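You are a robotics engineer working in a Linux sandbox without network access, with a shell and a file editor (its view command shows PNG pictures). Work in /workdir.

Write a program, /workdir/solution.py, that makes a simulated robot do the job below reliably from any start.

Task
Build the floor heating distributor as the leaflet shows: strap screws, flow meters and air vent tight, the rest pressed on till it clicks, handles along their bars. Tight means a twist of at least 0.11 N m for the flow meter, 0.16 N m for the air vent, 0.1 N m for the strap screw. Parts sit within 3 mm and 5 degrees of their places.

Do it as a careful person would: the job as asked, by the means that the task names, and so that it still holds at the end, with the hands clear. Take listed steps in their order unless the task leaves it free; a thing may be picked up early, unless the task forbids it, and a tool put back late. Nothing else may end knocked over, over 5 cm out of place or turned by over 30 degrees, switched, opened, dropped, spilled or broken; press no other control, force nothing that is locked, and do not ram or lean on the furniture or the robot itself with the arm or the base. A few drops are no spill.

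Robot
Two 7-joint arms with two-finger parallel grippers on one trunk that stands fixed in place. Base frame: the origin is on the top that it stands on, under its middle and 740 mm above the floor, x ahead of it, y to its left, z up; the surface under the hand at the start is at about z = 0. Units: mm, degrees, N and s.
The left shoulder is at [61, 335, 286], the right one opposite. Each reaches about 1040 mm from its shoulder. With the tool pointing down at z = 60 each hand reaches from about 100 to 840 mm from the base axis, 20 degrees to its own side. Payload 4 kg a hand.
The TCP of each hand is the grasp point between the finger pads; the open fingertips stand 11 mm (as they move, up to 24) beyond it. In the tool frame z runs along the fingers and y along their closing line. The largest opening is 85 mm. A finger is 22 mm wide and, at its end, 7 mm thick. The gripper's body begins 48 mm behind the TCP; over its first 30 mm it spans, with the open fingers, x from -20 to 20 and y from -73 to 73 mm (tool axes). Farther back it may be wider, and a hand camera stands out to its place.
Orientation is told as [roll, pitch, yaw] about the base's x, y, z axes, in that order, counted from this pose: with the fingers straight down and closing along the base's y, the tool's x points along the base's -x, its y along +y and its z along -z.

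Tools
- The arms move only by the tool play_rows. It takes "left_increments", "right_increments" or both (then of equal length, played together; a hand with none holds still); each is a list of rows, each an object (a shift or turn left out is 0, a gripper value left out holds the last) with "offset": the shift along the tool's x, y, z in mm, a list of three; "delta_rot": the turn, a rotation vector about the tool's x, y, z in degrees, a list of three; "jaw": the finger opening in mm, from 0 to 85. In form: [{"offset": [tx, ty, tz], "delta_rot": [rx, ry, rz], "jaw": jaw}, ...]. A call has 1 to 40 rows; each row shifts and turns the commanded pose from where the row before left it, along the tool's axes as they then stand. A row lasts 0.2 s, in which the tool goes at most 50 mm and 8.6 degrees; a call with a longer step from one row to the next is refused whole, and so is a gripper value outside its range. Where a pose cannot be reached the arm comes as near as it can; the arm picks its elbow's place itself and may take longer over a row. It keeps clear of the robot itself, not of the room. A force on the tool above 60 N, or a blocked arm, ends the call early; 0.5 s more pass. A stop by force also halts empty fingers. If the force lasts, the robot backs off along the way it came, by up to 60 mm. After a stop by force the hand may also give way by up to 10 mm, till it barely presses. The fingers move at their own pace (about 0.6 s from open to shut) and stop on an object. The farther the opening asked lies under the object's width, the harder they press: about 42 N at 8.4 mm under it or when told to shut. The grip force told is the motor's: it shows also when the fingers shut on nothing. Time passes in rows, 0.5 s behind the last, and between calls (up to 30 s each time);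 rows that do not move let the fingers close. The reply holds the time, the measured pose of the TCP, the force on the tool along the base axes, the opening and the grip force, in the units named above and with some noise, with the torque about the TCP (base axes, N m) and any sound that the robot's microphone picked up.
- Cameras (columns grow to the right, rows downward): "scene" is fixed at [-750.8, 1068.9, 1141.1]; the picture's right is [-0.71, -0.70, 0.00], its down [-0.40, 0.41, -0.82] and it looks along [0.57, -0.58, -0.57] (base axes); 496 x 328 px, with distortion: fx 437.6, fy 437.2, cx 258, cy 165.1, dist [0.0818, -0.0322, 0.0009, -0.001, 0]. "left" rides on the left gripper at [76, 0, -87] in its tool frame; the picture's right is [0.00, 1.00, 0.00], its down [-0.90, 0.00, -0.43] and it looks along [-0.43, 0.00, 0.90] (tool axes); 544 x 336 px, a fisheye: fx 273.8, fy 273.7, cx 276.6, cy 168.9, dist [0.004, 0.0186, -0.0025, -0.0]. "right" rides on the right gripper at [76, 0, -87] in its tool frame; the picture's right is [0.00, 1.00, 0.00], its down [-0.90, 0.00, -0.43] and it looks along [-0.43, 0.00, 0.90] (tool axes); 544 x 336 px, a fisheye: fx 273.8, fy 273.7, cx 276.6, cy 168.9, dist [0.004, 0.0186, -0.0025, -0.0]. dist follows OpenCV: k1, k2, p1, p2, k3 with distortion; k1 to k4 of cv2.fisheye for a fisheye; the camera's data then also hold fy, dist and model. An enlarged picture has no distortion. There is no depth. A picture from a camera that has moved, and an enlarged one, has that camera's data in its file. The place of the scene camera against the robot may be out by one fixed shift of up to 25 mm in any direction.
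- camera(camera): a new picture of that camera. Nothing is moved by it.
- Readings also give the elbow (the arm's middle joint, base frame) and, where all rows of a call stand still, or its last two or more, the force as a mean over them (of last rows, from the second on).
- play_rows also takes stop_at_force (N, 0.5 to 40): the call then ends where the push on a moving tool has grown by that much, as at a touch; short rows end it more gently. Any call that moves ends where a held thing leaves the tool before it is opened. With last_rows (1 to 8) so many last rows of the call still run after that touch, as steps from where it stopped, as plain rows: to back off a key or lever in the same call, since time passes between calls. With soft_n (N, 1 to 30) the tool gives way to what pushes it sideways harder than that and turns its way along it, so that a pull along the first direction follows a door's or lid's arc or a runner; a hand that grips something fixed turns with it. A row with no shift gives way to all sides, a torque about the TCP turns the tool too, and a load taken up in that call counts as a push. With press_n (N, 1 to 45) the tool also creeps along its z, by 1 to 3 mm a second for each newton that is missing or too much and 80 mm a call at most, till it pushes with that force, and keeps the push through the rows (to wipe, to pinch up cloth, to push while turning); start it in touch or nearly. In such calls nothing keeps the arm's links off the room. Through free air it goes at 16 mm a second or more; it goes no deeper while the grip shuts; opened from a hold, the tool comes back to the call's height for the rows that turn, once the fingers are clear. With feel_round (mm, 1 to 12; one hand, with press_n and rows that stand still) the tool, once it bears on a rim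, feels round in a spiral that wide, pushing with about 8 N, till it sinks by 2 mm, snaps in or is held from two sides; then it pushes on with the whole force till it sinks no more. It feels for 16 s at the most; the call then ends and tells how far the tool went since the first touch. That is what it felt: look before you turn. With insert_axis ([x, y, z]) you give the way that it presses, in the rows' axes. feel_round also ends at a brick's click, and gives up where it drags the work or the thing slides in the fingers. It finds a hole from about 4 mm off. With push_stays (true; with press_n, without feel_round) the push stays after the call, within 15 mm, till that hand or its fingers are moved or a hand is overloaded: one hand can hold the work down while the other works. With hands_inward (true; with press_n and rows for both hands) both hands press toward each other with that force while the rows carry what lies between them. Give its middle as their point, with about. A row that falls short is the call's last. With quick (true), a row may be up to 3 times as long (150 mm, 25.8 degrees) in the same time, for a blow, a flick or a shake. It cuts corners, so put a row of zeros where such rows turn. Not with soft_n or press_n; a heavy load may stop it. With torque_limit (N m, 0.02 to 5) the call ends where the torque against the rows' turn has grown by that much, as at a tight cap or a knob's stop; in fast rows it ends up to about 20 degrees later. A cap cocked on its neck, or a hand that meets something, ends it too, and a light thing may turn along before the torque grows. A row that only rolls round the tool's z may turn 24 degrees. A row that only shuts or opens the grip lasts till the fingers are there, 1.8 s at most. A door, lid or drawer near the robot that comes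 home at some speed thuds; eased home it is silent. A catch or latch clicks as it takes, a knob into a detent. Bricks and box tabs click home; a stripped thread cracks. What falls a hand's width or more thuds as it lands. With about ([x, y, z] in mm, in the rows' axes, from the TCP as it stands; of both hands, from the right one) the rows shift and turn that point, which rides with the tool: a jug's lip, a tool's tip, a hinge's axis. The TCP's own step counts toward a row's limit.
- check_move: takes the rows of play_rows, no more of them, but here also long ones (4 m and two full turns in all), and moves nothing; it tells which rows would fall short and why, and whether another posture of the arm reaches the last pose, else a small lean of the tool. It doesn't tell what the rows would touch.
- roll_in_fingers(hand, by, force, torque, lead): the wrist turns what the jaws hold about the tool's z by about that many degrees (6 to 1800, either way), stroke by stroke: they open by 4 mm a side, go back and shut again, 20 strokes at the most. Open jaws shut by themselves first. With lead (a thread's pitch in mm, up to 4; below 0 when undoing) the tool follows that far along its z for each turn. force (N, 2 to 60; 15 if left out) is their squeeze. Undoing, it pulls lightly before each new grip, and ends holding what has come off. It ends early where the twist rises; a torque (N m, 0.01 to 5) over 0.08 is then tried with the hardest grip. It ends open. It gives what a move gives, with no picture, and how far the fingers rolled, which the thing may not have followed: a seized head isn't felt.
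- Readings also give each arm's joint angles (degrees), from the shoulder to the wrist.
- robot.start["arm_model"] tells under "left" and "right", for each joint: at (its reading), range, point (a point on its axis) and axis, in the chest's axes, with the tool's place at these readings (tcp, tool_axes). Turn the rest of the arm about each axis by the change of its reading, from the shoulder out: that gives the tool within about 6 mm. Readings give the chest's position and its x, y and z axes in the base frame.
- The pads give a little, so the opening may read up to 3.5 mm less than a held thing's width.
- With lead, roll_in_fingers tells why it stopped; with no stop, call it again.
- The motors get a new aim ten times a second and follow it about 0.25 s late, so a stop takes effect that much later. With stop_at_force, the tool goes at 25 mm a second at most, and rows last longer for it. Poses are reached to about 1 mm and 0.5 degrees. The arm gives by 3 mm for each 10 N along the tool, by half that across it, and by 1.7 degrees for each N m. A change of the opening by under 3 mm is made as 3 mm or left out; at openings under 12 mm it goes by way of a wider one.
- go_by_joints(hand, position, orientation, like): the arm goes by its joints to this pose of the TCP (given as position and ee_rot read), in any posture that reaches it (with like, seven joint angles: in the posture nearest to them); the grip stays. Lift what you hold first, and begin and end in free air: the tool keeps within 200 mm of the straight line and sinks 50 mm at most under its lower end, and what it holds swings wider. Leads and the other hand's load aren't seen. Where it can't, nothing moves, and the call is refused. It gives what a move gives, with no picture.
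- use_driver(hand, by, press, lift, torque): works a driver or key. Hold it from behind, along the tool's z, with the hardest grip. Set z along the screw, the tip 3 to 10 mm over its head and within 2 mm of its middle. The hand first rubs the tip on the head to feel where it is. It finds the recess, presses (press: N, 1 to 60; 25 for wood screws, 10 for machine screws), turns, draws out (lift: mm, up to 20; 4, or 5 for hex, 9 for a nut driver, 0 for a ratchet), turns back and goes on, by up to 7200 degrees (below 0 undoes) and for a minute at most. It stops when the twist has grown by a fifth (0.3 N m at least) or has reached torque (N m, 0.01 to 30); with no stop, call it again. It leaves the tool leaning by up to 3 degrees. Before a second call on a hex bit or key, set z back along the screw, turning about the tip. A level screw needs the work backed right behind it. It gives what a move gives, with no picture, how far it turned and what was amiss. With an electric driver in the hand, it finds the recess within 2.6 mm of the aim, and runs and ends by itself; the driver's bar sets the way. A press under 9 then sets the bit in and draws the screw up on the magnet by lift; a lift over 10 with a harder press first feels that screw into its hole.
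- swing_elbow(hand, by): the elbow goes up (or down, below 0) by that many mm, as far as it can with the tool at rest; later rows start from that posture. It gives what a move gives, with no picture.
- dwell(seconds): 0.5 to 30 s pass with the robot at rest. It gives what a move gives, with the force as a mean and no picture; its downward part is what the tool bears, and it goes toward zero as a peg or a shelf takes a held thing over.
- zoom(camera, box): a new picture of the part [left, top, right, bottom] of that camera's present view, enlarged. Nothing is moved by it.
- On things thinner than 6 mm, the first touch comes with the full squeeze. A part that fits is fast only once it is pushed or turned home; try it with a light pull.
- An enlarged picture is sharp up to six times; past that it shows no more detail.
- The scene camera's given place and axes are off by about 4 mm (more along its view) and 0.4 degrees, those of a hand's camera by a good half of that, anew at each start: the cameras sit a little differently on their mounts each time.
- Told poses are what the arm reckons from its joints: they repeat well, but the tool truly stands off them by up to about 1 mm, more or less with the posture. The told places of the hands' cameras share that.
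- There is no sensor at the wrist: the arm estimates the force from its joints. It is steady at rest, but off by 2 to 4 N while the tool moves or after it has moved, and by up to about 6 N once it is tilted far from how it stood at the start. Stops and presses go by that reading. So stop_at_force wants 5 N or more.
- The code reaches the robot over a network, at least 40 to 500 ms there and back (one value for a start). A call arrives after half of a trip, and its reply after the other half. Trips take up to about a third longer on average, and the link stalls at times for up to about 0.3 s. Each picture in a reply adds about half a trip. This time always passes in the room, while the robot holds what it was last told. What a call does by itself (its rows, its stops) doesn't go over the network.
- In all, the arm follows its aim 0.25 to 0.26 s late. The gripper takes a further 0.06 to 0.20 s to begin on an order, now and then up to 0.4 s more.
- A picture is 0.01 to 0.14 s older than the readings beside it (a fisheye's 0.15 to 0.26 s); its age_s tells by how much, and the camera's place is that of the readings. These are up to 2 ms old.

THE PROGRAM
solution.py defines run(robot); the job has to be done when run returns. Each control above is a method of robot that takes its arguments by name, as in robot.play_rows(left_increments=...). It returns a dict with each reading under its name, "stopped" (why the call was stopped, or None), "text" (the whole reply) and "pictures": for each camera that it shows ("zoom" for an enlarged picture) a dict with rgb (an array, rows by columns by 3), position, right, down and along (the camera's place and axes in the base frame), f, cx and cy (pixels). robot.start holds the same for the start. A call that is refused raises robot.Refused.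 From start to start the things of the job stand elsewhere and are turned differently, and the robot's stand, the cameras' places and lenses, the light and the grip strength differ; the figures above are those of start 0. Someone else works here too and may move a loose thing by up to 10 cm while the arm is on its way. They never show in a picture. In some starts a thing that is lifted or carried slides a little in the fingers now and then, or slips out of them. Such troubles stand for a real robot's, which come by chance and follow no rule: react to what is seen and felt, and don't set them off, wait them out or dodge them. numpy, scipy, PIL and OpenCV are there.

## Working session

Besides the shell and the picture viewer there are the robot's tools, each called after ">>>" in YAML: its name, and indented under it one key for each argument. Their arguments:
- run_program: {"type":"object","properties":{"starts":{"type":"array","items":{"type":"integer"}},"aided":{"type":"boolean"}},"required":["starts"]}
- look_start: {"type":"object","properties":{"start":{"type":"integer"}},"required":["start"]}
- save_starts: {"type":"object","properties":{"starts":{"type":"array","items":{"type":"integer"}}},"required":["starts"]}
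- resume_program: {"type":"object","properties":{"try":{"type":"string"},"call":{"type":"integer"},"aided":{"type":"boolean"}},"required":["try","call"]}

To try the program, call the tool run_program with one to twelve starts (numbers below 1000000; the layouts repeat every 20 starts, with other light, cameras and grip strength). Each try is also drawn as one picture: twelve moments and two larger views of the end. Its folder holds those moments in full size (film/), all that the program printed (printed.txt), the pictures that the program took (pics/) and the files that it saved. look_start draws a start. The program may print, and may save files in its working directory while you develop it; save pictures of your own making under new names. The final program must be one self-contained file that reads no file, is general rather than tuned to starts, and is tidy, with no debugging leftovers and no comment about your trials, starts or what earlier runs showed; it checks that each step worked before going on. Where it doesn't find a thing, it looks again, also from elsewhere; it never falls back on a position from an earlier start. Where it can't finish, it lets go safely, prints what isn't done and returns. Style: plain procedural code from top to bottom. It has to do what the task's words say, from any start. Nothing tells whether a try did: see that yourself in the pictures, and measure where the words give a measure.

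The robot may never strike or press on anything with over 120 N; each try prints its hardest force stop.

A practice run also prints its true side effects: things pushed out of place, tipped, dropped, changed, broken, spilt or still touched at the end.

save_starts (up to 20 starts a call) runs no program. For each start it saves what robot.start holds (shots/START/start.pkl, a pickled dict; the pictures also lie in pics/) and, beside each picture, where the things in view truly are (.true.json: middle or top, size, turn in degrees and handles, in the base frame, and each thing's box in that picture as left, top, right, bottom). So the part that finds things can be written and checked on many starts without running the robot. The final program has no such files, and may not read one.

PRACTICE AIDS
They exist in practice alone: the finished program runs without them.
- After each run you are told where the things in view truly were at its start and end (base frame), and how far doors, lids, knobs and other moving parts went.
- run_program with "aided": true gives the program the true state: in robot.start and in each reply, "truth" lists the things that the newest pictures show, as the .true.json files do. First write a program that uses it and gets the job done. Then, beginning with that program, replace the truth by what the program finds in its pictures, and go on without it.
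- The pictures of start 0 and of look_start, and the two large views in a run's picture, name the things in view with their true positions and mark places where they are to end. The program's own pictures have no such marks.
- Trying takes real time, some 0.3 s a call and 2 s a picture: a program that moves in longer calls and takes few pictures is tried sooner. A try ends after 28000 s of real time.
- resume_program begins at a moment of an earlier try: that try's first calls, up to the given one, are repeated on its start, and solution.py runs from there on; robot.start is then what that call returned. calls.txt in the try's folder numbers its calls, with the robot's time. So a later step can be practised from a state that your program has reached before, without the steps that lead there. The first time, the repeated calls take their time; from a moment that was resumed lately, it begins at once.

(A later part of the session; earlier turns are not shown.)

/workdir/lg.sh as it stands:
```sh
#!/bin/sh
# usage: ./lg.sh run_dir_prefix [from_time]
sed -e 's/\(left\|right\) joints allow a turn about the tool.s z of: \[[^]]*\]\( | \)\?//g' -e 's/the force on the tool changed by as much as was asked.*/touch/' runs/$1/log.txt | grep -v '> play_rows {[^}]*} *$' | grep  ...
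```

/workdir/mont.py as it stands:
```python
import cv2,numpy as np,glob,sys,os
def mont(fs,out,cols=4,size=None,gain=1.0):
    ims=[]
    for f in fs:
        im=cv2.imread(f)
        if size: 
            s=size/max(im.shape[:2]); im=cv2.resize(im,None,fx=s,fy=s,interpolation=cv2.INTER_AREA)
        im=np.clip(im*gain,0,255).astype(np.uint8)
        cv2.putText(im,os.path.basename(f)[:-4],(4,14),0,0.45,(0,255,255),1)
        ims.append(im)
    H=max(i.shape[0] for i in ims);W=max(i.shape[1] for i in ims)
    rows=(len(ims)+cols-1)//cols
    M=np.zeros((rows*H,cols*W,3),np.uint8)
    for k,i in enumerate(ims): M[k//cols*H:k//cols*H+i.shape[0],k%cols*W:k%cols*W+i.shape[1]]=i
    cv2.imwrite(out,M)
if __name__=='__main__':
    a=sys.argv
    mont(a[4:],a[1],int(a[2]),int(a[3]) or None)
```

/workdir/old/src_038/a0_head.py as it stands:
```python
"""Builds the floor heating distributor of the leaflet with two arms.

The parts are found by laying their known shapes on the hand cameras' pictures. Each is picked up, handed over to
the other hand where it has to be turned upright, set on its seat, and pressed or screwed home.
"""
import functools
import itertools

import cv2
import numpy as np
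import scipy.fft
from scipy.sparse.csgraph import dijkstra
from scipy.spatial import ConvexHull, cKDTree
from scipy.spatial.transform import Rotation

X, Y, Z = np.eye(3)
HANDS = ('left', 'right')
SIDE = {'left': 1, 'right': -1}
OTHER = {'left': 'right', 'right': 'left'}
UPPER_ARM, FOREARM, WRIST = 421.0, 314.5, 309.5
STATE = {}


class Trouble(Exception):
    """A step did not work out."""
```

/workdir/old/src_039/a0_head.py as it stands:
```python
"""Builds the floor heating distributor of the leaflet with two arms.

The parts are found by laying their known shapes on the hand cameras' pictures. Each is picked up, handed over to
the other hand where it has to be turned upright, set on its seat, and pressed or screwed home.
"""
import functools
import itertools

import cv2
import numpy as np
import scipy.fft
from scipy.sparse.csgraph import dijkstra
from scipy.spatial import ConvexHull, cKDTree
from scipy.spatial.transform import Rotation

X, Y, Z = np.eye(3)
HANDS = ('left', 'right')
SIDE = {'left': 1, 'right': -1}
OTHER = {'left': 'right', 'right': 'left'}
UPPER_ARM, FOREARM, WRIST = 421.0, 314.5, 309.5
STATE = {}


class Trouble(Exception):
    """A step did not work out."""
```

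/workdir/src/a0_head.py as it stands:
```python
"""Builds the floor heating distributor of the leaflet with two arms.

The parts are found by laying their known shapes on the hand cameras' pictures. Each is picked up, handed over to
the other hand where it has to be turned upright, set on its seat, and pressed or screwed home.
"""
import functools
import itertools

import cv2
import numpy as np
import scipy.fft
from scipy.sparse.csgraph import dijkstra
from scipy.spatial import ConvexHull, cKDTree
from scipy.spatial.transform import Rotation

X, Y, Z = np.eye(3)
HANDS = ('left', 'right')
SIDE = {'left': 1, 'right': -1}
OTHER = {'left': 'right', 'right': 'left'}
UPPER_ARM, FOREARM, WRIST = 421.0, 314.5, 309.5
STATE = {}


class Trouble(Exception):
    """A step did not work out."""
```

>>> run_program:
  starts: [400,401,402,403,404,405,408,409,410,419,415,417]
  aided: true

```text
start 400: the program ran to its end; ended at 911 s after 442 calls; force stops 0; side effects: none; picture: runs/040_start400/film.png
truly, at the start (base frame, mm): flow bar middle [175.0, 99.0, 36.0], turned -61.0 degrees; return bar middle [346.0, -275.0, 42.0], turned 0.0 degrees; bracket strap middle [428.0, 118.0, 8.0], turned -110.0 degrees; bracket strap middle [482.0, -115.0, 8.0], turned 8.0 degrees; flow meter middle [241.0, 284.0, 10.0], turned -1.0 degrees; flow meter middle [315.0, 339.0, 10.0], turned 84.0 degrees; flow meter middle [283.0, 422.0, 10.0], turned -78.0 degrees; lock ring middle [444.0, 500.0, 8.0], turned -90.0 degrees; lock ring middle [306.0, 520.0, 8.0], turned -89.0 degrees; lock ring middle [512.0, 243.0, 8.0], turned -26.0 degrees; valve actuator middle [433.0, -357.0, 20.0], turned 13.0 degrees; valve actuator middle [314.0, -391.0, 20.0], turned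 -123.0 degrees; valve actuator middle [285.0, -467.0, 20.0], turned -40.0 degrees; red valve handle middle [553.0, 415.0, 11.0], turned 56.0 degrees; blue valve handle middle [235.0, -347.0, 11.0], turned 152.0 degrees; strap screw middle [210.0, 392.0, 4.0], turned 113.0 degrees
truly, at the end (base frame, mm): flow bar middle [175.0, 99.0, 36.0], turned -61.0 degrees; return bar middle [346.0, -275.0, 42.0], turned 0.0 degrees; bracket strap middle [428.0, 118.0, 8.0], turned -110.0 degrees; bracket strap middle [482.0, -115.0, 8.0], turned 8.0 degrees; flow meter middle [241.0, 284.0, 10.0], turned -1.0 degrees; flow meter middle [315.0, 339.0, 10.0], turned 84.0 degrees; flow meter middle [283.0, 422.0, 10.0], turned -78.0 degrees; lock ring middle [444.0, 500.0, 8.0], turned -90.0 degrees; lock ring middle [306.0, 520.0, 8.0], turned -89.0 degrees; lock ring middle [512.0, 243.0, 8.0], turned -26.0 degrees; valve actuator middle [155.0, -54.0, 20.0], turned 150.0 degrees; valve actuator middle [314.0, -391.0, 20.0], turned -123.0 degrees; valve actuator middle [285.0, -467.0, 20.0], turned -40.0 degrees; red valve handle middle [553.0, 415.0, 11.0], turned 56.0 degrees; blue valve handle middle [235.0, -347.0, 11.0], turned 152.0 degrees; strap screw middle [210.0, 392.0, 4.0], turned 113.0 degrees
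the blue handle has moved; trying again
there is no room to take the blue handle; trying again
there is no room to take the return bar; trying again
there is no room to take the return bar; trying again
there is no room to take the return bar; trying again
there is no room to take the return bar; trying again
there is no room to take the return bar; trying again
there is no room to take the return bar; trying again
there is no room to take the return bar; trying again
there is no room to take the return bar; trying again
there is no room to take the return bar; trying again
there is no room to take the return bar; trying again
there is no room to take the return bar; trying again
there is no room to take the return bar; trying again
the return bar lies otherwise than thought; trying again
the return bar lies otherwise than thought; trying again
there is no room to take the return bar; trying again
there is no room to take the return bar; trying again
there is no room to take the return bar; trying again
there is no room to take the return bar; trying again
there is no room to take the return bar; trying again
there is no room to take the return bar; trying again
there is no room to take the return bar; trying again
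there is no room to take the return bar; trying again
there is no room to take the return bar; trying again
stopping, since there is no room to take the return bar
not done: return bar, flow bar, strap, strap, screw, screw, flow meter, flow meter, flow meter, lock ring, lock ring, lock ring, actuator, actuator, actuator, thermometer, air vent, cap, blue handle, red handle

start 401: the program ran to its end; ended at 4035 s after 1866 calls; force stops 0; side effects: none; picture: runs/040_start401/film.png
truly, at the start (base frame, mm): flow bar middle [346.0, 395.0, 42.0], turned 0.0 degrees; return bar middle [312.0, -6.0, 31.0], turned 177.0 degrees; bracket strap middle [489.0, 235.0, 8.0], turned 2.0 degrees; bracket strap middle [475.0, 73.0, 8.0], turned -6.0 degrees; flow meter middle [439.0, 335.0, 10.0], turned 86.0 degrees; flow meter middle [353.0, 564.0, 10.0], turned 34.0 degrees; flow meter middle [126.0, 409.0, 10.0], turned -160.0 degrees; lock ring middle [242.0, 621.0, 8.0], turned -128.0 degrees; lock ring middle [321.0, 631.0, 8.0], turned -119.0 degrees; lock ring middle [169.0, 590.0, 8.0], turned -56.0 degrees; valve actuator middle [366.0, -181.0, 20.0], turned 63.0 degrees; valve actuator middle [158.0, 144.0, 20.0], turned -71.0 degrees; valve actuator middle [233.0, -374.0, 20.0], turned 38.0 degrees; red valve handle middle [648.0, 473.0, 11.0], turned -76.0 degrees; blue valve handle middle [270.0, -268.0, 11.0], turned -69.0 degrees; strap screw middle [348.0, 343.0, 4.0], turned -48.0 degrees
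truly, at the end (base frame, mm): flow bar middle [372.0, 169.0, 56.0], turned -90.0 degrees; return bar middle [268.0, 169.0, 56.0], turned -90.0 degrees; bracket strap middle [320.0, 252.0, 72.0], turned 90.0 degrees; bracket strap middle [319.0, 68.0, 72.0], turned 90.0 degrees; flow meter middle [372.0, 210.0, 107.0], turned -79.0 degrees; flow meter middle [372.0, 110.0, 107.0], turned 124.0 degrees; flow meter middle [372.0, 160.0, 107.0], turned -26.0 degrees; lock ring middle [372.0, 110.0, 96.0], turned 77.0 degrees; lock ring middle [372.0, 210.0, 96.0], turned 118.0 degrees; lock ring middle [372.0, 160.0, 96.0], turned 168.0 degrees; valve actuator middle [268.0, 160.0, 102.0], turned 24.0 degrees; valve actuator middle [268.0, 210.0, 102.0], turned -120.0 degrees; red valve handle middle [372.0, 302.0, 95.0], turned 90.0 degrees; blue valve handle middle [268.0, 302.0, 95.0], turned 90.0 degrees; strap screw middle [320.0, 252.0, 74.0], turned 46.0 degrees; strap screw middle [320.0, 68.0, 74.0], turned 119.0 degrees
the screw is not where it was; trying again
the screw is not where it was; trying again
the red handle has slid in the fingers; trying again
the distributor is built

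start 402: the program ran to its end; ended at 3165 s after 1390 calls; force stops 0; side effects: none; picture: runs/040_start402/film.png
truly, at the start (base frame, mm): flow bar middle [381.0, 390.0, 20.0], turned 160.0 degrees; return bar middle [346.0, -175.0, 42.0], turned 0.0 degrees; bracket strap middle [487.0, 171.0, 8.0], turned -4.0 degrees; bracket strap middle [131.0, 79.0, 8.0], turned 154.0 degrees; flow meter middle [300.0, 256.0, 10.0], turned 60.0 degrees; flow meter middle [440.0, 153.0, 10.0], turned 71.0 degrees; flow meter middle [311.0, 581.0, 10.0], turned 18.0 degrees; lock ring middle [322.0, 510.0, 8.0], turned -65.0 degrees; lock ring middle [207.0, 83.0, 8.0], turned 111.0 degrees; lock ring middle [415.0, 465.0, 8.0], turned 13.0 degrees; valve actuator middle [313.0, -353.0, 20.0], turned -65.0 degrees; valve actuator middle [285.0, -256.0, 20.0], turned 112.0 degrees; valve actuator middle [394.0, -324.0, 20.0], turned -66.0 degrees; red valve handle middle [192.0, 201.0, 11.0], turned -138.0 degrees; blue valve handle middle [201.0, -449.0, 11.0], turned 79.0 degrees; strap screw middle [294.0, 527.0, 4.0], turned 52.0 degrees
truly, at the end (base frame, mm): flow bar middle [372.0, 69.0, 56.0], turned -90.0 degrees; return bar middle [268.0, 69.0, 56.0], turned -90.0 degrees; bracket strap middle [320.0, 152.0, 72.0], turned 90.0 degrees; bracket strap middle [319.0, -33.0, 72.0], turned 90.0 degrees; flow meter middle [372.0, 60.0, 107.0], turned -155.0 degrees; flow meter middle [372.0, 110.0, 107.0], turned 84.0 degrees; flow meter middle [372.0, 10.0, 107.0], turned 108.0 degrees; lock ring middle [372.0, 10.0, 96.0], turned 180.0 degrees; lock ring middle [372.0, 110.0, 96.0], turned -165.0 degrees; lock ring middle [372.0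, 60.0, 96.0], turned -66.0 degrees; valve actuator middle [268.0, 10.0, 102.0], turned 31.0 degrees; valve actuator middle [269.0, 110.0, 102.0], turned -30.0 degrees; valve actuator middle [268.0, 60.0, 102.0], turned 30.0 degrees; red valve handle middle [372.0, 202.0, 95.0], turned -90.0 degrees; blue valve handle middle [269.0, 202.0, 95.0], turned -91.0 degrees; strap screw middle [320.0, 152.0, 74.0], turned 83.0 degrees
the distributor is built

start 403: the program ran to its end; ended at 5738 s after 2230 calls; force stops 0; side effects: none; picture: runs/040_start403/film.png
truly, at the start (base frame, mm): flow bar middle [324.0, 284.0, 42.0], turned 1.0 degrees; return bar middle [346.0, -175.0, 42.0], turned 0.0 degrees; bracket strap middle [609.0, 376.0, 8.0], turned -155.0 degrees; bracket strap middle [577.0, -277.0, 8.0], turned -89.0 degrees; flow meter middle [440.0, 547.0, 10.0], turned 47.0 degrees; flow meter middle [301.0, 623.0, 10.0], turned 76.0 degrees; flow meter middle [485.0, 354.0, 10.0], turned 92.0 degrees; lock ring middle [133.0, 492.0, 8.0], turned -138.0 degrees; lock ring middle [515.0, 552.0, 8.0], turned -90.0 degrees; lock ring middle [335.0, 482.0, 8.0], turned 42.0 degrees; valve actuator middle [198.0, -1.0, 20.0], turned 78.0 degrees; valve actuator middle [184.0, -75.0, 20.0], turned -176.0 degrees; valve actuator middle [279.0, -318.0, 20.0], turned -99.0 degrees; red valve handle middle [252.0, 486.0, 11.0], turned -153.0 degrees; blue valve handle middle [133.0, -61.0, 11.0], turned -69.0 degrees; strap screw middle [533.0, 417.0, 4.0], turned 173.0 degrees
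truly, at the end (base frame, mm): flow bar middle [372.0, 68.0, 56.0], turned -90.0 degrees; return bar middle [269.0, 69.0, 56.0], turned -90.0 degrees; bracket strap middle [320.0, 152.0, 72.0], turned -90.0 degrees; bracket strap middle [320.0, -32.0, 72.0], turned 90.0 degrees; flow meter middle [372.0, 59.0, 107.0], turned 123.0 degrees; flow meter middle [372.0, 9.0, 107.0], turned 144.0 degrees; flow meter middle [372.0, 109.0, 107.0], turned -95.0 degrees; lock ring middle [372.0, 59.0, 96.0], turned 75.0 degrees; lock ring middle [372.0, 9.0, 96.0], turned 164.0 degrees; lock ring middle [372.0, 109.0, 96.0], turned -62.0 degrees; valve actuator middle [269.0, 110.0, 102.0], turned -100.0 degrees; valve actuator middle [269.0, 60.0, 102.0], turned -97.0 degrees; valve actuator middle [269.0, 10.0, 102.0], turned 150.0 degrees; red valve handle middle [372.0, 201.0, 95.0], turned 90.0 degrees; blue valve handle middle [269.0, 202.0, 95.0], turned -89.0 degrees; strap screw middle [320.0, -32.0, 74.0], turned 89.0 degrees
the strap has moved; trying again
the strap is not where it was; trying again
the strap has slipped; trying again
the strap did not go onto its seat; trying again
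the air vent has slipped; trying again
the air vent has slid in the fingers; trying again
the air vent is not where it was; trying again
the air vent did not go onto its seat; trying again
the air vent did not go onto its seat; trying again
the air vent did not go onto its seat; trying again
the air vent did not go onto its seat; trying again
the air vent did not go onto its seat; trying again
the air vent did not go onto its seat; trying again
the air vent did not go onto its seat; trying again
the air vent did not go onto its seat; trying again
the air vent did not go onto its seat; trying again
the air vent did not go onto its seat; trying again
the air vent did not go onto its seat; trying again
the air vent did not go onto its seat; trying again
the air vent did not go onto its seat; trying again
the air vent did not go onto its seat; trying again
the air vent is not home; trying again
the left hand was stopped in row 2 (left hand): the held thing left the tool; the commanded pose is now the measured one; trying again
the distributor is built

start 404: the program ran to its end; ended at 3606 s after 1405 calls; force stops 0; side effects: none; picture: runs/040_start404/film.png
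truly, at the start (base frame, mm): flow bar middle [348.0, 344.0, 26.0], turned -2.0 degrees; return bar middle [346.0, -75.0, 42.0], turned 0.0 degrees; bracket strap middle [449.0, 168.0, 8.0], turned 6.0 degrees; bracket strap middle [140.0, 72.0, 8.0], turned -51.0 degrees; flow meter middle [205.0, 219.0, 10.0], turned 102.0 degrees; flow meter middle [468.0, 611.0, 10.0], turned -72.0 degrees; flow meter middle [361.0, 639.0, 10.0], turned 0.0 degrees; lock ring middle [167.0, 439.0, 8.0], turned 3.0 degrees; lock ring middle [470.0, 450.0, 8.0], turned -147.0 degrees; lock ring middle [143.0, 217.0, 8.0], turned 45.0 degrees; valve actuator middle [63.0, -167.0, 20.0], turned -161.0 degrees; valve actuator middle [78.0, -79.0, 20.0], turned 146.0 degrees; valve actuator middle [442.0, -196.0, 20.0], turned -49.0 degrees; red valve handle middle [126.0, 611.0, 11.0], turned 113.0 degrees; blue valve handle middle [203.0, -248.0, 11.0], turned -155.0 degrees; strap screw middle [344.0, 507.0, 4.0], turned -73.0 degrees
truly, at the end (base frame, mm): flow bar middle [372.0, 168.0, 56.0], turned -90.0 degrees; return bar middle [269.0, 169.0, 56.0], turned -90.0 degrees; bracket strap middle [319.0, 67.0, 72.0], turned 90.0 degrees; bracket strap middle [319.0, 252.0, 72.0], turned 90.0 degrees; flow meter middle [372.0, 209.0, 107.0], turned -49.0 degrees; flow meter middle [372.0, 159.0, 107.0], turned -43.0 degrees; flow meter middle [372.0, 109.0, 107.0], turned 154.0 degrees; lock ring middle [372.0, 109.0, 96.0], turned -108.0 degrees; lock ring middle [372.0, 159.0, 96.0], turned 119.0 degrees; lock ring middle [372.0, 209.0, 96.0], turned 43.0 degrees; valve actuator middle [269.0, 160.0, 102.0], turned 150.0 degrees; valve actuator middle [269.0, 210.0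, 102.0], turned -21.0 degrees; valve actuator middle [269.0, 110.0, 102.0], turned 29.0 degrees; red valve handle middle [372.0, 301.0, 95.0], turned -90.0 degrees; blue valve handle middle [269.0, 302.0, 95.0], turned 90.0 degrees; strap screw middle [320.0, 68.0, 74.0], turned 129.0 degrees
the strap has moved; trying again
the strap is not where it was; trying again
the screw is not where it was; trying again
the distributor is built

start 405: the program ran to its end; ended at 3306 s after 1233 calls; force stops 0; side effects: none; picture: runs/040_start405/film.png
truly, at the start (base frame, mm): flow bar middle [346.0, 95.0, 42.0], turned 0.0 degrees; return bar middle [346.0, -375.0, 42.0], turned 0.0 degrees; bracket strap middle [573.0, 237.0, 8.0], turned -72.0 degrees; bracket strap middle [473.0, -178.0, 8.0], turned -21.0 degrees; flow meter middle [152.0, -161.0, 10.0], turned 56.0 degrees; flow meter middle [364.0, 302.0, 10.0], turned 72.0 degrees; flow meter middle [482.0, -79.0, 10.0], turned -112.0 degrees; lock ring middle [317.0, 158.0, 8.0], turned -11.0 degrees; lock ring middle [534.0, 349.0, 8.0], turned -129.0 degrees; lock ring middle [472.0, 0.0, 8.0], turned -41.0 degrees; valve actuator middle [44.0, -472.0, 20.0], turned 178.0 degrees; valve actuator middle [116.0, -84.0, 20.0], turned 161.0 degrees; valve actuator middle [366.0, -571.0, 20.0], turned -66.0 degrees; red valve handle middle [253.0, 340.0, 11.0], turned -11.0 degrees; blue valve handle middle [254.0, -474.0, 11.0], turned -93.0 degrees; strap screw middle [391.0, 180.0, 4.0], turned -20.0 degrees
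truly, at the end (base frame, mm): flow bar middle [372.0, -130.0, 56.0], turned -90.0 degrees; return bar middle [269.0, -131.0, 56.0], turned -90.0 degrees; bracket strap middle [319.0, -48.0, 72.0], turned -90.0 degrees; bracket strap middle [321.0, -232.0, 72.0], turned -90.0 degrees; flow meter middle [372.0, -139.0, 107.0], turned 121.0 degrees; flow meter middle [372.0, -189.0, 107.0], turned 136.0 degrees; flow meter middle [372.0, -89.0, 107.0], turned -163.0 degrees; lock ring middle [372.0, -139.0, 96.0], turned -6.0 degrees; lock ring middle [372.0, -189.0, 96.0], turned 149.0 degrees; lock ring middle [372.0, -89.0, 96.0], turned -66.0 degrees; valve actuator middle [269.0, -140.0, 102.0], turned -150.0 degrees; valve actuator middle [269.0, -90.0, 102.0], turned -45.0 degrees; valve actuator middle [269.0, -190.0, 102.0], turned 15.0 degrees; red valve handle middle [372.0, 3.0, 95.0], turned 90.0 degrees; blue valve handle middle [269.0, 2.0, 95.0], turned -90.0 degrees; strap screw middle [320.0, -232.0, 74.0], turned 78.0 degrees
the distributor is built

start 408: the program ran to its end; ended at 3030 s after 1281 calls; force stops 0; side effects: none; picture: runs/040_start408/film.png
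truly, at the start (base frame, mm): flow bar middle [203.0, -60.0, 36.0], turned -100.0 degrees; return bar middle [346.0, -375.0, 42.0], turned 0.0 degrees; bracket strap middle [489.0, -46.0, 8.0], turned 173.0 degrees; bracket strap middle [470.0, -259.0, 8.0], turned 0.0 degrees; flow meter middle [424.0, 60.0, 10.0], turned -121.0 degrees; flow meter middle [352.0, 192.0, 10.0], turned 160.0 degrees; flow meter middle [369.0, 412.0, 10.0], turned -14.0 degrees; lock ring middle [438.0, 4.0, 8.0], turned -151.0 degrees; lock ring middle [582.0, 195.0, 8.0], turned 44.0 degrees; lock ring middle [74.0, 52.0, 8.0], turned -21.0 degrees; valve actuator middle [265.0, -469.0, 20.0], turned 69.0 degrees; valve actuator middle [186.0, -446.0, 20.0], turned 166.0 degrees; valve actuator middle [556.0, -517.0, 20.0], turned -42.0 degrees; red valve handle middle [303.0, 332.0, 11.0], turned -133.0 degrees; blue valve handle middle [467.0, -520.0, 11.0], turned -104.0 degrees; strap screw middle [179.0, 147.0, 4.0], turned 98.0 degrees
truly, at the end (base frame, mm): flow bar middle [372.0, -131.0, 56.0], turned -90.0 degrees; return bar middle [268.0, -131.0, 56.0], turned -90.0 degrees; bracket strap middle [319.0, -47.0, 72.0], turned 90.0 degrees; bracket strap middle [321.0, -232.0, 72.0], turned 90.0 degrees; flow meter middle [372.0, -90.0, 107.0], turned -169.0 degrees; flow meter middle [372.0, -140.0, 107.0], turned -58.0 degrees; flow meter middle [372.0, -190.0, 107.0], turned 123.0 degrees; lock ring middle [372.0, -90.0, 96.0], turned 129.0 degrees; lock ring middle [372.0, -190.0, 96.0], turned -18.0 degrees; lock ring middle [372.0, -140.0, 96.0], turned -12.0 degrees; valve actuator middle [268.0, -140.0, 102.0], turned -158.0 degrees; valve actuator middle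 [268.0, -90.0, 102.0], turned -151.0 degrees; valve actuator middle [268.0, -190.0, 102.0], turned 15.0 degrees; red valve handle middle [372.0, 2.0, 95.0], turned -90.0 degrees; blue valve handle middle [268.0, 2.0, 95.0], turned 90.0 degrees; strap screw middle [320.0, -232.0, 74.0], turned 3.0 degrees
the strap has moved; trying again
the strap is not where it was; trying again
the distributor is built

start 409: the program ran to its end; ended at 3542 s after 1328 calls; force stops 0; side effects: none; picture: runs/040_start409/film.png
truly, at the start (base frame, mm): flow bar middle [346.0, 95.0, 42.0], turned 0.0 degrees; return bar middle [346.0, -375.0, 42.0], turned 0.0 degrees; bracket strap middle [460.0, -59.0, 8.0], turned -172.0 degrees; bracket strap middle [459.0, -239.0, 8.0], turned 8.0 degrees; flow meter middle [349.0, 328.0, 10.0], turned 71.0 degrees; flow meter middle [596.0, 161.0, 10.0], turned -121.0 degrees; flow meter middle [323.0, 207.0, 10.0], turned 131.0 degrees; lock ring middle [168.0, -118.0, 8.0], turned 164.0 degrees; lock ring middle [249.0, 402.0, 8.0], turned -132.0 degrees; lock ring middle [8.0, 135.0, 8.0], turned 37.0 degrees; valve actuator middle [22.0, -421.0, 20.0], turned 52.0 degrees; valve actuator middle [237.0, -483.0, 20.0], turned 26.0 degrees; valve actuator middle [436.0, -447.0, 20.0], turned 19.0 degrees; red valve handle middle [220.0, 239.0, 11.0], turned -126.0 degrees; blue valve handle middle [338.0, -519.0, 11.0], turned -13.0 degrees; strap screw middle [519.0, 226.0, 4.0], turned 7.0 degrees
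truly, at the end (base frame, mm): flow bar middle [372.0, -131.0, 56.0], turned -90.0 degrees; return bar middle [269.0, -131.0, 56.0], turned -90.0 degrees; bracket strap middle [320.0, -47.0, 72.0], turned -89.0 degrees; bracket strap middle [321.0, -232.0, 72.0], turned -90.0 degrees; flow meter middle [372.0, -190.0, 107.0], turned 93.0 degrees; flow meter middle [372.0, -140.0, 107.0], turned -58.0 degrees; flow meter middle [372.0, -90.0, 107.0], turned -46.0 degrees; lock ring middle [372.0, -90.0, 96.0], turned 160.0 degrees; lock ring middle [372.0, -190.0, 96.0], turned -59.0 degrees; lock ring middle [372.0, -140.0, 96.0], turned 25.0 degrees; valve actuator middle [269.0, -190.0, 102.0], turned -164.0 degrees; valve actuator middle [269.0, -90.0, 102.0], turned -156.0 degrees; valve actuator middle [269.0, -140.0, 102.0], turned 24.0 degrees; red valve handle middle [372.0, 2.0, 95.0], turned -90.0 degrees; blue valve handle middle [269.0, 2.0, 95.0], turned 90.0 degrees; strap screw middle [320.0, -48.0, 74.0], turned 44.0 degrees
the strap did not go onto its seat; trying again
the strap did not go onto its seat; trying again
the distributor is built

start 410: the program ran to its end; ended at 3042 s after 1256 calls; force stops 0; side effects: none; picture: runs/040_start410/film.png
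truly, at the start (base frame, mm): flow bar middle [346.0, 195.0, 42.0], turned 0.0 degrees; return bar middle [346.0, -275.0, 42.0], turned 0.0 degrees; bracket strap middle [452.0, 71.0, 8.0], turned 0.0 degrees; bracket strap middle [227.0, 73.0, 9.0], turned -15.0 degrees; flow meter middle [215.0, 420.0, 10.0], turned 122.0 degrees; flow meter middle [574.0, 228.0, 10.0], turned -32.0 degrees; flow meter middle [257.0, 535.0, 10.0], turned 147.0 degrees; lock ring middle [459.0, 438.0, 8.0], turned 13.0 degrees; lock ring middle [149.0, 105.0, 8.0], turned 154.0 degrees; lock ring middle [148.0, 157.0, 8.0], turned 102.0 degrees; valve actuator middle [377.0, -432.0, 20.0], turned 79.0 degrees; valve actuator middle [191.0, -59.0, 20.0], turned 59.0 degrees; valve actuator middle [27.0, -237.0, 20.0], turned -17.0 degrees; red valve handle middle [296.0, 354.0, 11.0], turned 27.0 degrees; blue valve handle middle [73.0, -73.0, 11.0], turned -9.0 degrees; strap screw middle [406.0, 261.0, 4.0], turned -4.0 degrees
truly, at the end (base frame, mm): flow bar middle [372.0, -31.0, 56.0], turned -90.0 degrees; return bar middle [269.0, -32.0, 56.0], turned -90.0 degrees; bracket strap middle [319.0, -132.0, 72.0], turned 90.0 degrees; bracket strap middle [319.0, 52.0, 72.0], turned -89.0 degrees; flow meter middle [372.0, -40.0, 107.0], turned -27.0 degrees; flow meter middle [372.0, 10.0, 107.0], turned 125.0 degrees; flow meter middle [372.0, -90.0, 107.0], turned -43.0 degrees; lock ring middle [372.0, -90.0, 96.0], turned -92.0 degrees; lock ring middle [372.0, 10.0, 96.0], turned 163.0 degrees; lock ring middle [372.0, -40.0, 96.0], turned 101.0 degrees; valve actuator middle [269.0, -91.0, 102.0], turned -147.0 degrees; valve actuator middle [269.0, 9.0, 102.0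], turned -30.0 degrees; red valve handle middle [372.0, 102.0, 95.0], turned -90.0 degrees; blue valve handle middle [269.0, 101.0, 95.0], turned 90.0 degrees; strap screw middle [320.0, -132.0, 74.0], turned 122.0 degrees; strap screw middle [320.0, 52.0, 74.0], turned 111.0 degrees
the distributor is built

start 419: the program ran to its end; ended at 3127 s after 1347 calls; force stops 0; side effects: none; picture: runs/040_start419/film.png
truly, at the start (base frame, mm): flow bar middle [346.0, 245.0, 42.0], turned 0.0 degrees; return bar middle [346.0, -225.0, 42.0], turned 0.0 degrees; bracket strap middle [477.0, 123.0, 8.0], turned -2.0 degrees; bracket strap middle [441.0, 57.0, 8.0], turned 0.0 degrees; flow meter middle [384.0, 433.0, 10.0], turned -121.0 degrees; flow meter middle [122.0, 16.0, 10.0], turned 174.0 degrees; flow meter middle [360.0, 525.0, 10.0], turned 34.0 degrees; lock ring middle [208.0, 519.0, 8.0], turned -25.0 degrees; lock ring middle [125.0, 99.0, 8.0], turned -51.0 degrees; lock ring middle [502.0, 302.0, 8.0], turned -41.0 degrees; valve actuator middle [87.0, -445.0, 20.0], turned 55.0 degrees; valve actuator middle [150.0, -65.0, 20.0], turned -104.0 degrees; valve actuator middle [307.0, -316.0, 20.0], turned -42.0 degrees; red valve handle middle [361.0, 321.0, 11.0], turned -130.0 degrees; blue valve handle middle [52.0, -220.0, 11.0], turned -161.0 degrees; strap screw middle [438.0, 171.0, 4.0], turned 114.0 degrees
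truly, at the end (base frame, mm): flow bar middle [372.0, 19.0, 56.0], turned -90.0 degrees; return bar middle [268.0, 18.0, 56.0], turned -90.0 degrees; bracket strap middle [320.0, 102.0, 72.0], turned 90.0 degrees; bracket strap middle [321.0, -82.0, 72.0], turned -89.0 degrees; flow meter middle [372.0, 10.0, 107.0], turned -11.0 degrees; flow meter middle [372.0, 60.0, 107.0], turned -43.0 degrees; flow meter middle [372.0, -40.0, 107.0], turned 125.0 degrees; lock ring middle [372.0, -40.0, 96.0], turned -178.0 degrees; lock ring middle [372.0, 60.0, 96.0], turned -58.0 degrees; lock ring middle [372.0, 10.0, 96.0], turned -121.0 degrees; valve actuator middle [268.0, -41.0, 102.0], turned -145.0 degrees; valve actuator middle [268.0, 59.0, 102.0], turned 155.0 degrees; valve actuator middle [268.0, 9.0, 102.0], turned 31.0 degrees; red valve handle middle [372.0, 152.0, 95.0], turned 90.0 degrees; blue valve handle middle [268.0, 151.0, 95.0], turned 90.0 degrees; strap screw middle [320.0, -82.0, 74.0], turned 93.0 degrees
the return bar has slid in the fingers; trying again
the strap is not where it was; trying again
the distributor is built

start 415: the program ran to its end; ended at 3125 s after 1360 calls; force stops 0; side effects: none; picture: runs/040_start415/film.png
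truly, at the start (base frame, mm): flow bar middle [346.0, 395.0, 42.0], turned 0.0 degrees; return bar middle [346.0, -75.0, 42.0], turned 0.0 degrees; bracket strap middle [548.0, 460.0, 8.0], turned -84.0 degrees; bracket strap middle [368.0, -29.0, 8.0], turned 93.0 degrees; flow meter middle [504.0, 562.0, 10.0], turned 65.0 degrees; flow meter middle [535.0, 404.0, 10.0], turned -6.0 degrees; flow meter middle [350.0, 515.0, 10.0], turned 127.0 degrees; lock ring middle [540.0, 620.0, 8.0], turned 175.0 degrees; lock ring middle [196.0, 225.0, 8.0], turned 130.0 degrees; lock ring middle [454.0, 670.0, 8.0], turned -112.0 degrees; valve actuator middle [391.0, -210.0, 20.0], turned -40.0 degrees; valve actuator middle [99.0, -148.0, 20.0], turned -39.0 degrees; valve actuator middle [131.0, 131.0, 20.0], turned -130.0 degrees; red valve handle middle [274.0, 672.0, 11.0], turned 1.0 degrees; blue valve handle middle [258.0, -198.0, 11.0], turned 56.0 degrees; strap screw middle [281.0, 503.0, 4.0], turned -148.0 degrees
truly, at the end (base frame, mm): flow bar middle [372.0, 168.0, 56.0], turned -90.0 degrees; return bar middle [269.0, 169.0, 56.0], turned -90.0 degrees; bracket strap middle [320.0, 252.0, 72.0], turned -90.0 degrees; bracket strap middle [320.0, 68.0, 72.0], turned 90.0 degrees; flow meter middle [372.0, 109.0, 107.0], turned -13.0 degrees; flow meter middle [372.0, 209.0, 107.0], turned 125.0 degrees; flow meter middle [372.0, 159.0, 107.0], turned -57.0 degrees; lock ring middle [372.0, 159.0, 96.0], turned 73.0 degrees; lock ring middle [372.0, 209.0, 96.0], turned -173.0 degrees; lock ring middle [372.0, 109.0, 96.0], turned 115.0 degrees; valve actuator middle [269.0, 110.0, 102.0], turned 34.0 degrees; valve actuator middle [269.0, 160.0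, 102.0], turned 150.0 degrees; valve actuator middle [269.0, 210.0, 102.0], turned -115.0 degrees; red valve handle middle [372.0, 301.0, 95.0], turned -90.0 degrees; blue valve handle middle [269.0, 302.0, 95.0], turned 90.0 degrees; strap screw middle [320.0, 68.0, 74.0], turned 106.0 degrees
the blue handle has moved; trying again
the blue handle is not where it was; trying again
the distributor is built

start 417: the program ran to its end; ended at 3047 s after 1314 calls; force stops 0; side effects: none; picture: runs/040_start417/film.png
truly, at the start (base frame, mm): flow bar middle [346.0, 295.0, 42.0], turned 0.0 degrees; return bar middle [346.0, -175.0, 42.0], turned 0.0 degrees; bracket strap middle [641.0, 400.0, 8.0], turned 144.0 degrees; bracket strap middle [457.0, 45.0, 8.0], turned 154.0 degrees; flow meter middle [137.0, 146.0, 10.0], turned 132.0 degrees; flow meter middle [254.0, 372.0, 10.0], turned 11.0 degrees; flow meter middle [254.0, 610.0, 10.0], turned 114.0 degrees; lock ring middle [527.0, 455.0, 8.0], turned -56.0 degrees; lock ring middle [414.0, 538.0, 8.0], turned 99.0 degrees; lock ring middle [231.0, 513.0, 8.0], turned 97.0 degrees; valve actuator middle [438.0, -326.0, 20.0], turned -134.0 degrees; valve actuator middle [316.0, -305.0, 20.0], turned 21.0 degrees; valve actuator middle [119.0, -141.0, 20.0], turned -176.0 degrees; red valve handle middle [292.0, 472.0, 11.0], turned -56.0 degrees; blue valve handle middle [178.0, -247.0, 11.0], turned 132.0 degrees; strap screw middle [482.0, 208.0, 4.0], turned 99.0 degrees
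truly, at the end (base frame, mm): flow bar middle [372.0, 68.0, 56.0], turned -90.0 degrees; return bar middle [269.0, 69.0, 56.0], turned -90.0 degrees; bracket strap middle [320.0, 152.0, 72.0], turned 90.0 degrees; bracket strap middle [321.0, -33.0, 72.0], turned -90.0 degrees; flow meter middle [372.0, 109.0, 107.0], turned -103.0 degrees; flow meter middle [372.0, 59.0, 107.0], turned 109.0 degrees; flow meter middle [372.0, 9.0, 107.0], turned 137.0 degrees; lock ring middle [372.0, 109.0, 96.0], turned -151.0 degrees; lock ring middle [372.0, 9.0, 96.0], turned -2.0 degrees; lock ring middle [372.0, 59.0, 96.0], turned -23.0 degrees; valve actuator middle [269.0, 10.0, 102.0], turned -149.0 degrees; valve actuator middle [269.0, 60.0, 102.0], turned 30.0 degrees; valve actuator middle [269.0, 110.0, 102.0], turned -26.0 degrees; red valve handle middle [372.0, 201.0, 95.0], turned -90.0 degrees; blue valve handle middle [269.0, 202.0, 95.0], turned 90.0 degrees; strap screw middle [320.0, -32.0, 74.0], turned -18.0 degrees
the screw has slipped; trying again
the distributor is built
```

```bash
cd /workdir; cp -r src old/src_040; grep -h " end cpu" runs/040_start*/log.txt | tr '\n' ';'; echo; W=900 ./lg.sh 040_start400 0 480 | grep -v "> \|  flat" | sed 's/, /,/g'
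```

```text
911 #442 end cpu 63 rss 306;4035 #1861 end cpu 122 rss 330;3165 #1374 end cpu 90 rss 336;5738 #2229 end cpu 147 rss 331;3605 #1403 end cpu 92 rss 328;3305 #1229 end cpu 78 rss 329;3030 #1281 end cpu 85 rss 333;3542 #1328 end cpu 86 rss 334;3042 #1251 end cpu 82 rss 343;3125 #1360 end cpu 86 rss 330;3047 #1303 end cpu 84 rss 333;3127 #1341 end cpu 92 rss 338;
106 #48 cal right 8 [1.07,0.83,-6.13] [0.11,0.1,0.14] 0.28 [319.2,-224.0,0.0]
257 #138 cal left 8 [0.66,1.04,-3.41] [-0.12,0.07,0.03] 0.33 [319.3,-224.2,0.0]
301 #168 survey plate[319,-224,40]0.37 leaflet[594,-153,133]0.00 cradle[355,-459,14]0.00 cradle[353,18,14]0.00 returnbar[343,-272,36]0.66 driver[375,-528,14]0.66 strap[478,-113,7]0.92 actuator[284,-465,25]0.87 actuator[431,-355,20]0.79 thermometer[462,-436,13]0.78 block[100,-672,8]0.69 lockring[511,242,8]0.63 actuator[312,-391,32]0.56 bluehandle[232,-343,22]0.49
321 #172   measure blue handle [233.2,-346.3,22.5] 0.58 0.67 ERR [-2,1,12] tilt 0/0
321 #172 pick blue handle left [233.0,-346.0,22.0] cost 2.7 tilt 0 False 2
327 #176   measure blue handle [234.0,-346.6,22.5] 0.28 0.38 ERR [-1,0,12] tilt 0/0
327 #176 trouble the blue handle has moved
352 #187   measure actuator [430.6,-358.1,22.0] 0.72 0.5 ERR [-2,-1,2] tilt 92/90
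352 #187 pick actuator right [431.0,-358.0,22.0] cost 0.0 tilt 0 False 0
368 #194   measure actuator [431.5,-356.5,19.6] 0.6 0.31 ERR [-1,1,0] tilt 92/90
376 #197   grip right 40.0 of 40
378 #200   hold actuator moved 3.2 edges 0.80 w 40.0 [-0.7,-1.5,3.0][-0.0,1.9,-0.0] ERR [-1,-1,0] tilt 92/90
389 #205   both actuator [-0.5,-0.8,2.7][-0.0,1.7,-0.0] 0.72 0.72 2 ERR [-2,0,-3] tilt 90/90
398 #208 aside actuator [167.0,-53.0,38.0]
445 #227   measure blue handle [234.2,-346.8,9.7] 0.54 0.61 ERR [-1,0,-1] tilt 1/0
445 #227 trouble there is no room to take the blue handle
```

View /workdir/runs/040_start400/film.png

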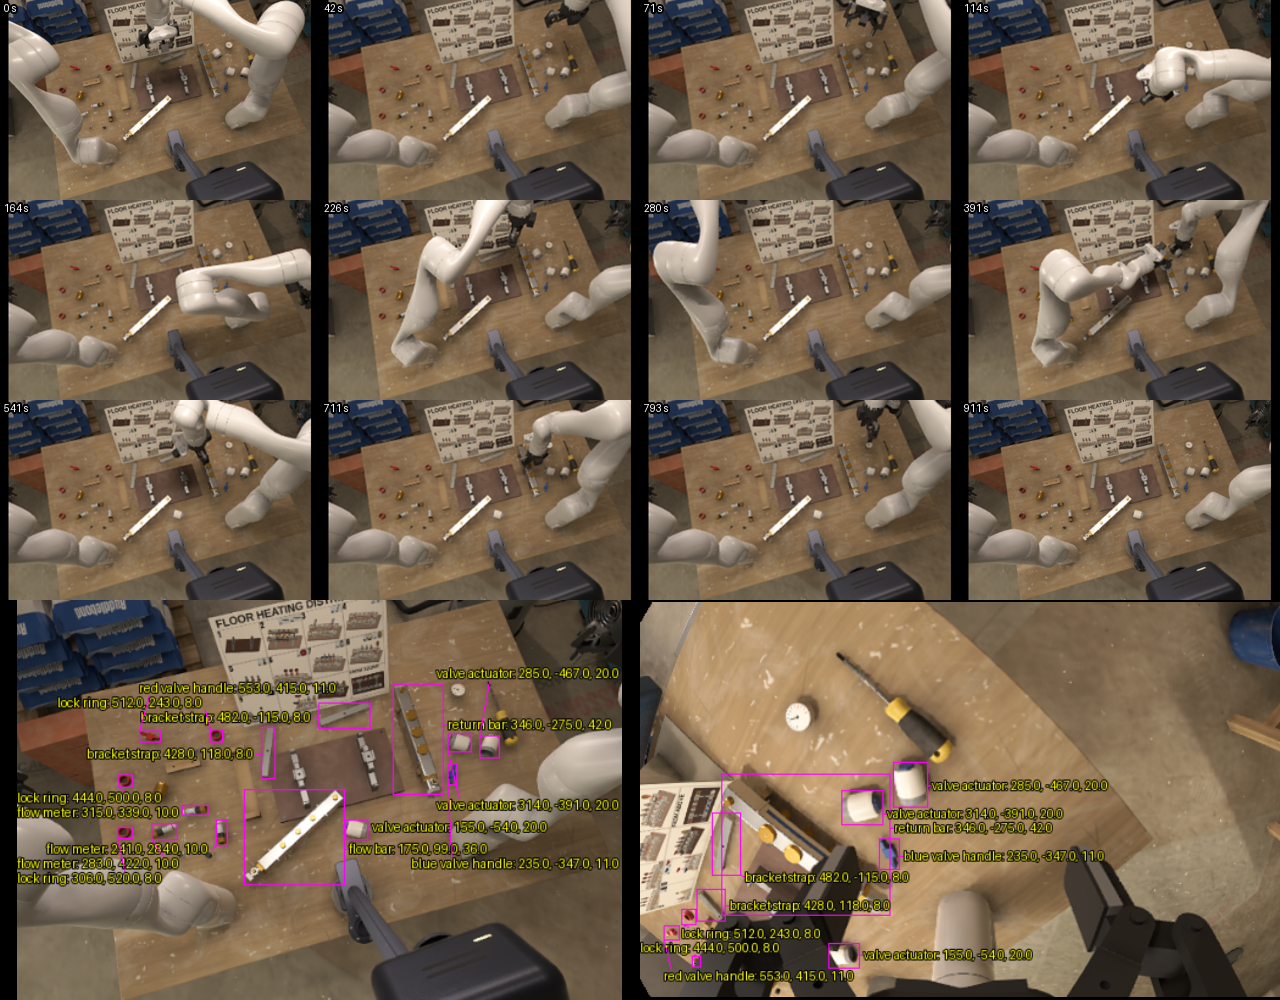

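```bash
cd /workdir; for d in runs/038_* runs/039_* runs/040_*; do echo -n "${d#runs/} "; grep -o "survey plate[^ ]*" $d/log.txt | sed 's/survey plate//' | tr '\n' ' '; grep " cal " $d/log.txt | sed 's/.*\] \([0-9.]*\) \[.*/\1/' | tr '\n' ' '; echo; done | column -c 200; ls runs/040_start400/pics | head -12 | tr '\n' ' '; python mont.py tmp/m.png 2 544 $(ls runs/040_start400/pics/*zoom.png | head -2); cat $(ls runs/040_start400/pics/*zoom.json | head -1); grep -n "def truth_of\|def view_of" -A6 dv2.py dv.py | cut -c1-220 | head -30
```

```text
000_left.json 000_left.png 000_right.json 000_right.png 000_scene.json 000_scene.png 016_zoom.json 016_zoom.png 024_zoom.json 024_zoom.png 029_zoom.json 029_zoom.png {"position": [330.2, 110.7, 510.1], "right": [-0.6282, -0.7781, 0.0031], "down": [-0.7656, 0.6189, 0.1755], "along": [-0.1384, 0.1079, -0.9845], "f": 378.1, "cx": 272.2, "cy": 308.8, "age_s": 0.231}dv2.py:32:def truth_of(k):
dv2.py-33-    out=[]
dv2.py-34-    for f in glob.glob(f'shots/{k}/pics/*.true.json'):
dv2.py-35-        for t in json.load(open(f))['things']:
dv2.py-36-            kind=NAMES.get(t['name'],t['name'])
dv2.py-37-            if kind not in SHAPES or any(o[0]==kind and np.linalg.norm(np.subtract(o[2]['centre'],t['centre']))<3 for o in out): continue
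dv2.py-38-            c=corners_of(SHAPES[kind]); mid=(c.min(0)+c.max(0))/2
--
dv.py:3:def view_of(f,c=np.zeros(6)):
dv.py-4-    p=load(f); T=np.eye(4); T[:3,:3]=Rot.from_matrix(np.array([p['right'],p['down'],p['along']]).T).as_matrix(); T[:3,3]=p['position']
dv.py-5-    fr=np.zeros(p['rgb'].shape[:2],np.float32); fr[3:-3,3:-3]=1
dv.py-6-    return dict(pose=T@shift(*c[:3])@turn(c[3:],1),f=p['f'],centre=np.array([p['cx'],p['cy']]),rgb=p['rgb'],gradients=gradients(p['rgb']),free=fr,file=f)
dv.py-7-def overlay(view,items,s=1,gain=1.2):
dv.py-8-    im=cv2.resize(np.clip(view['rgb'][:,:,::-1]*gain,0,255).astype(np.uint8),None,fx=s,fy=s)
dv.py-9-    for shape,pose in items:bash: column: command not found
```

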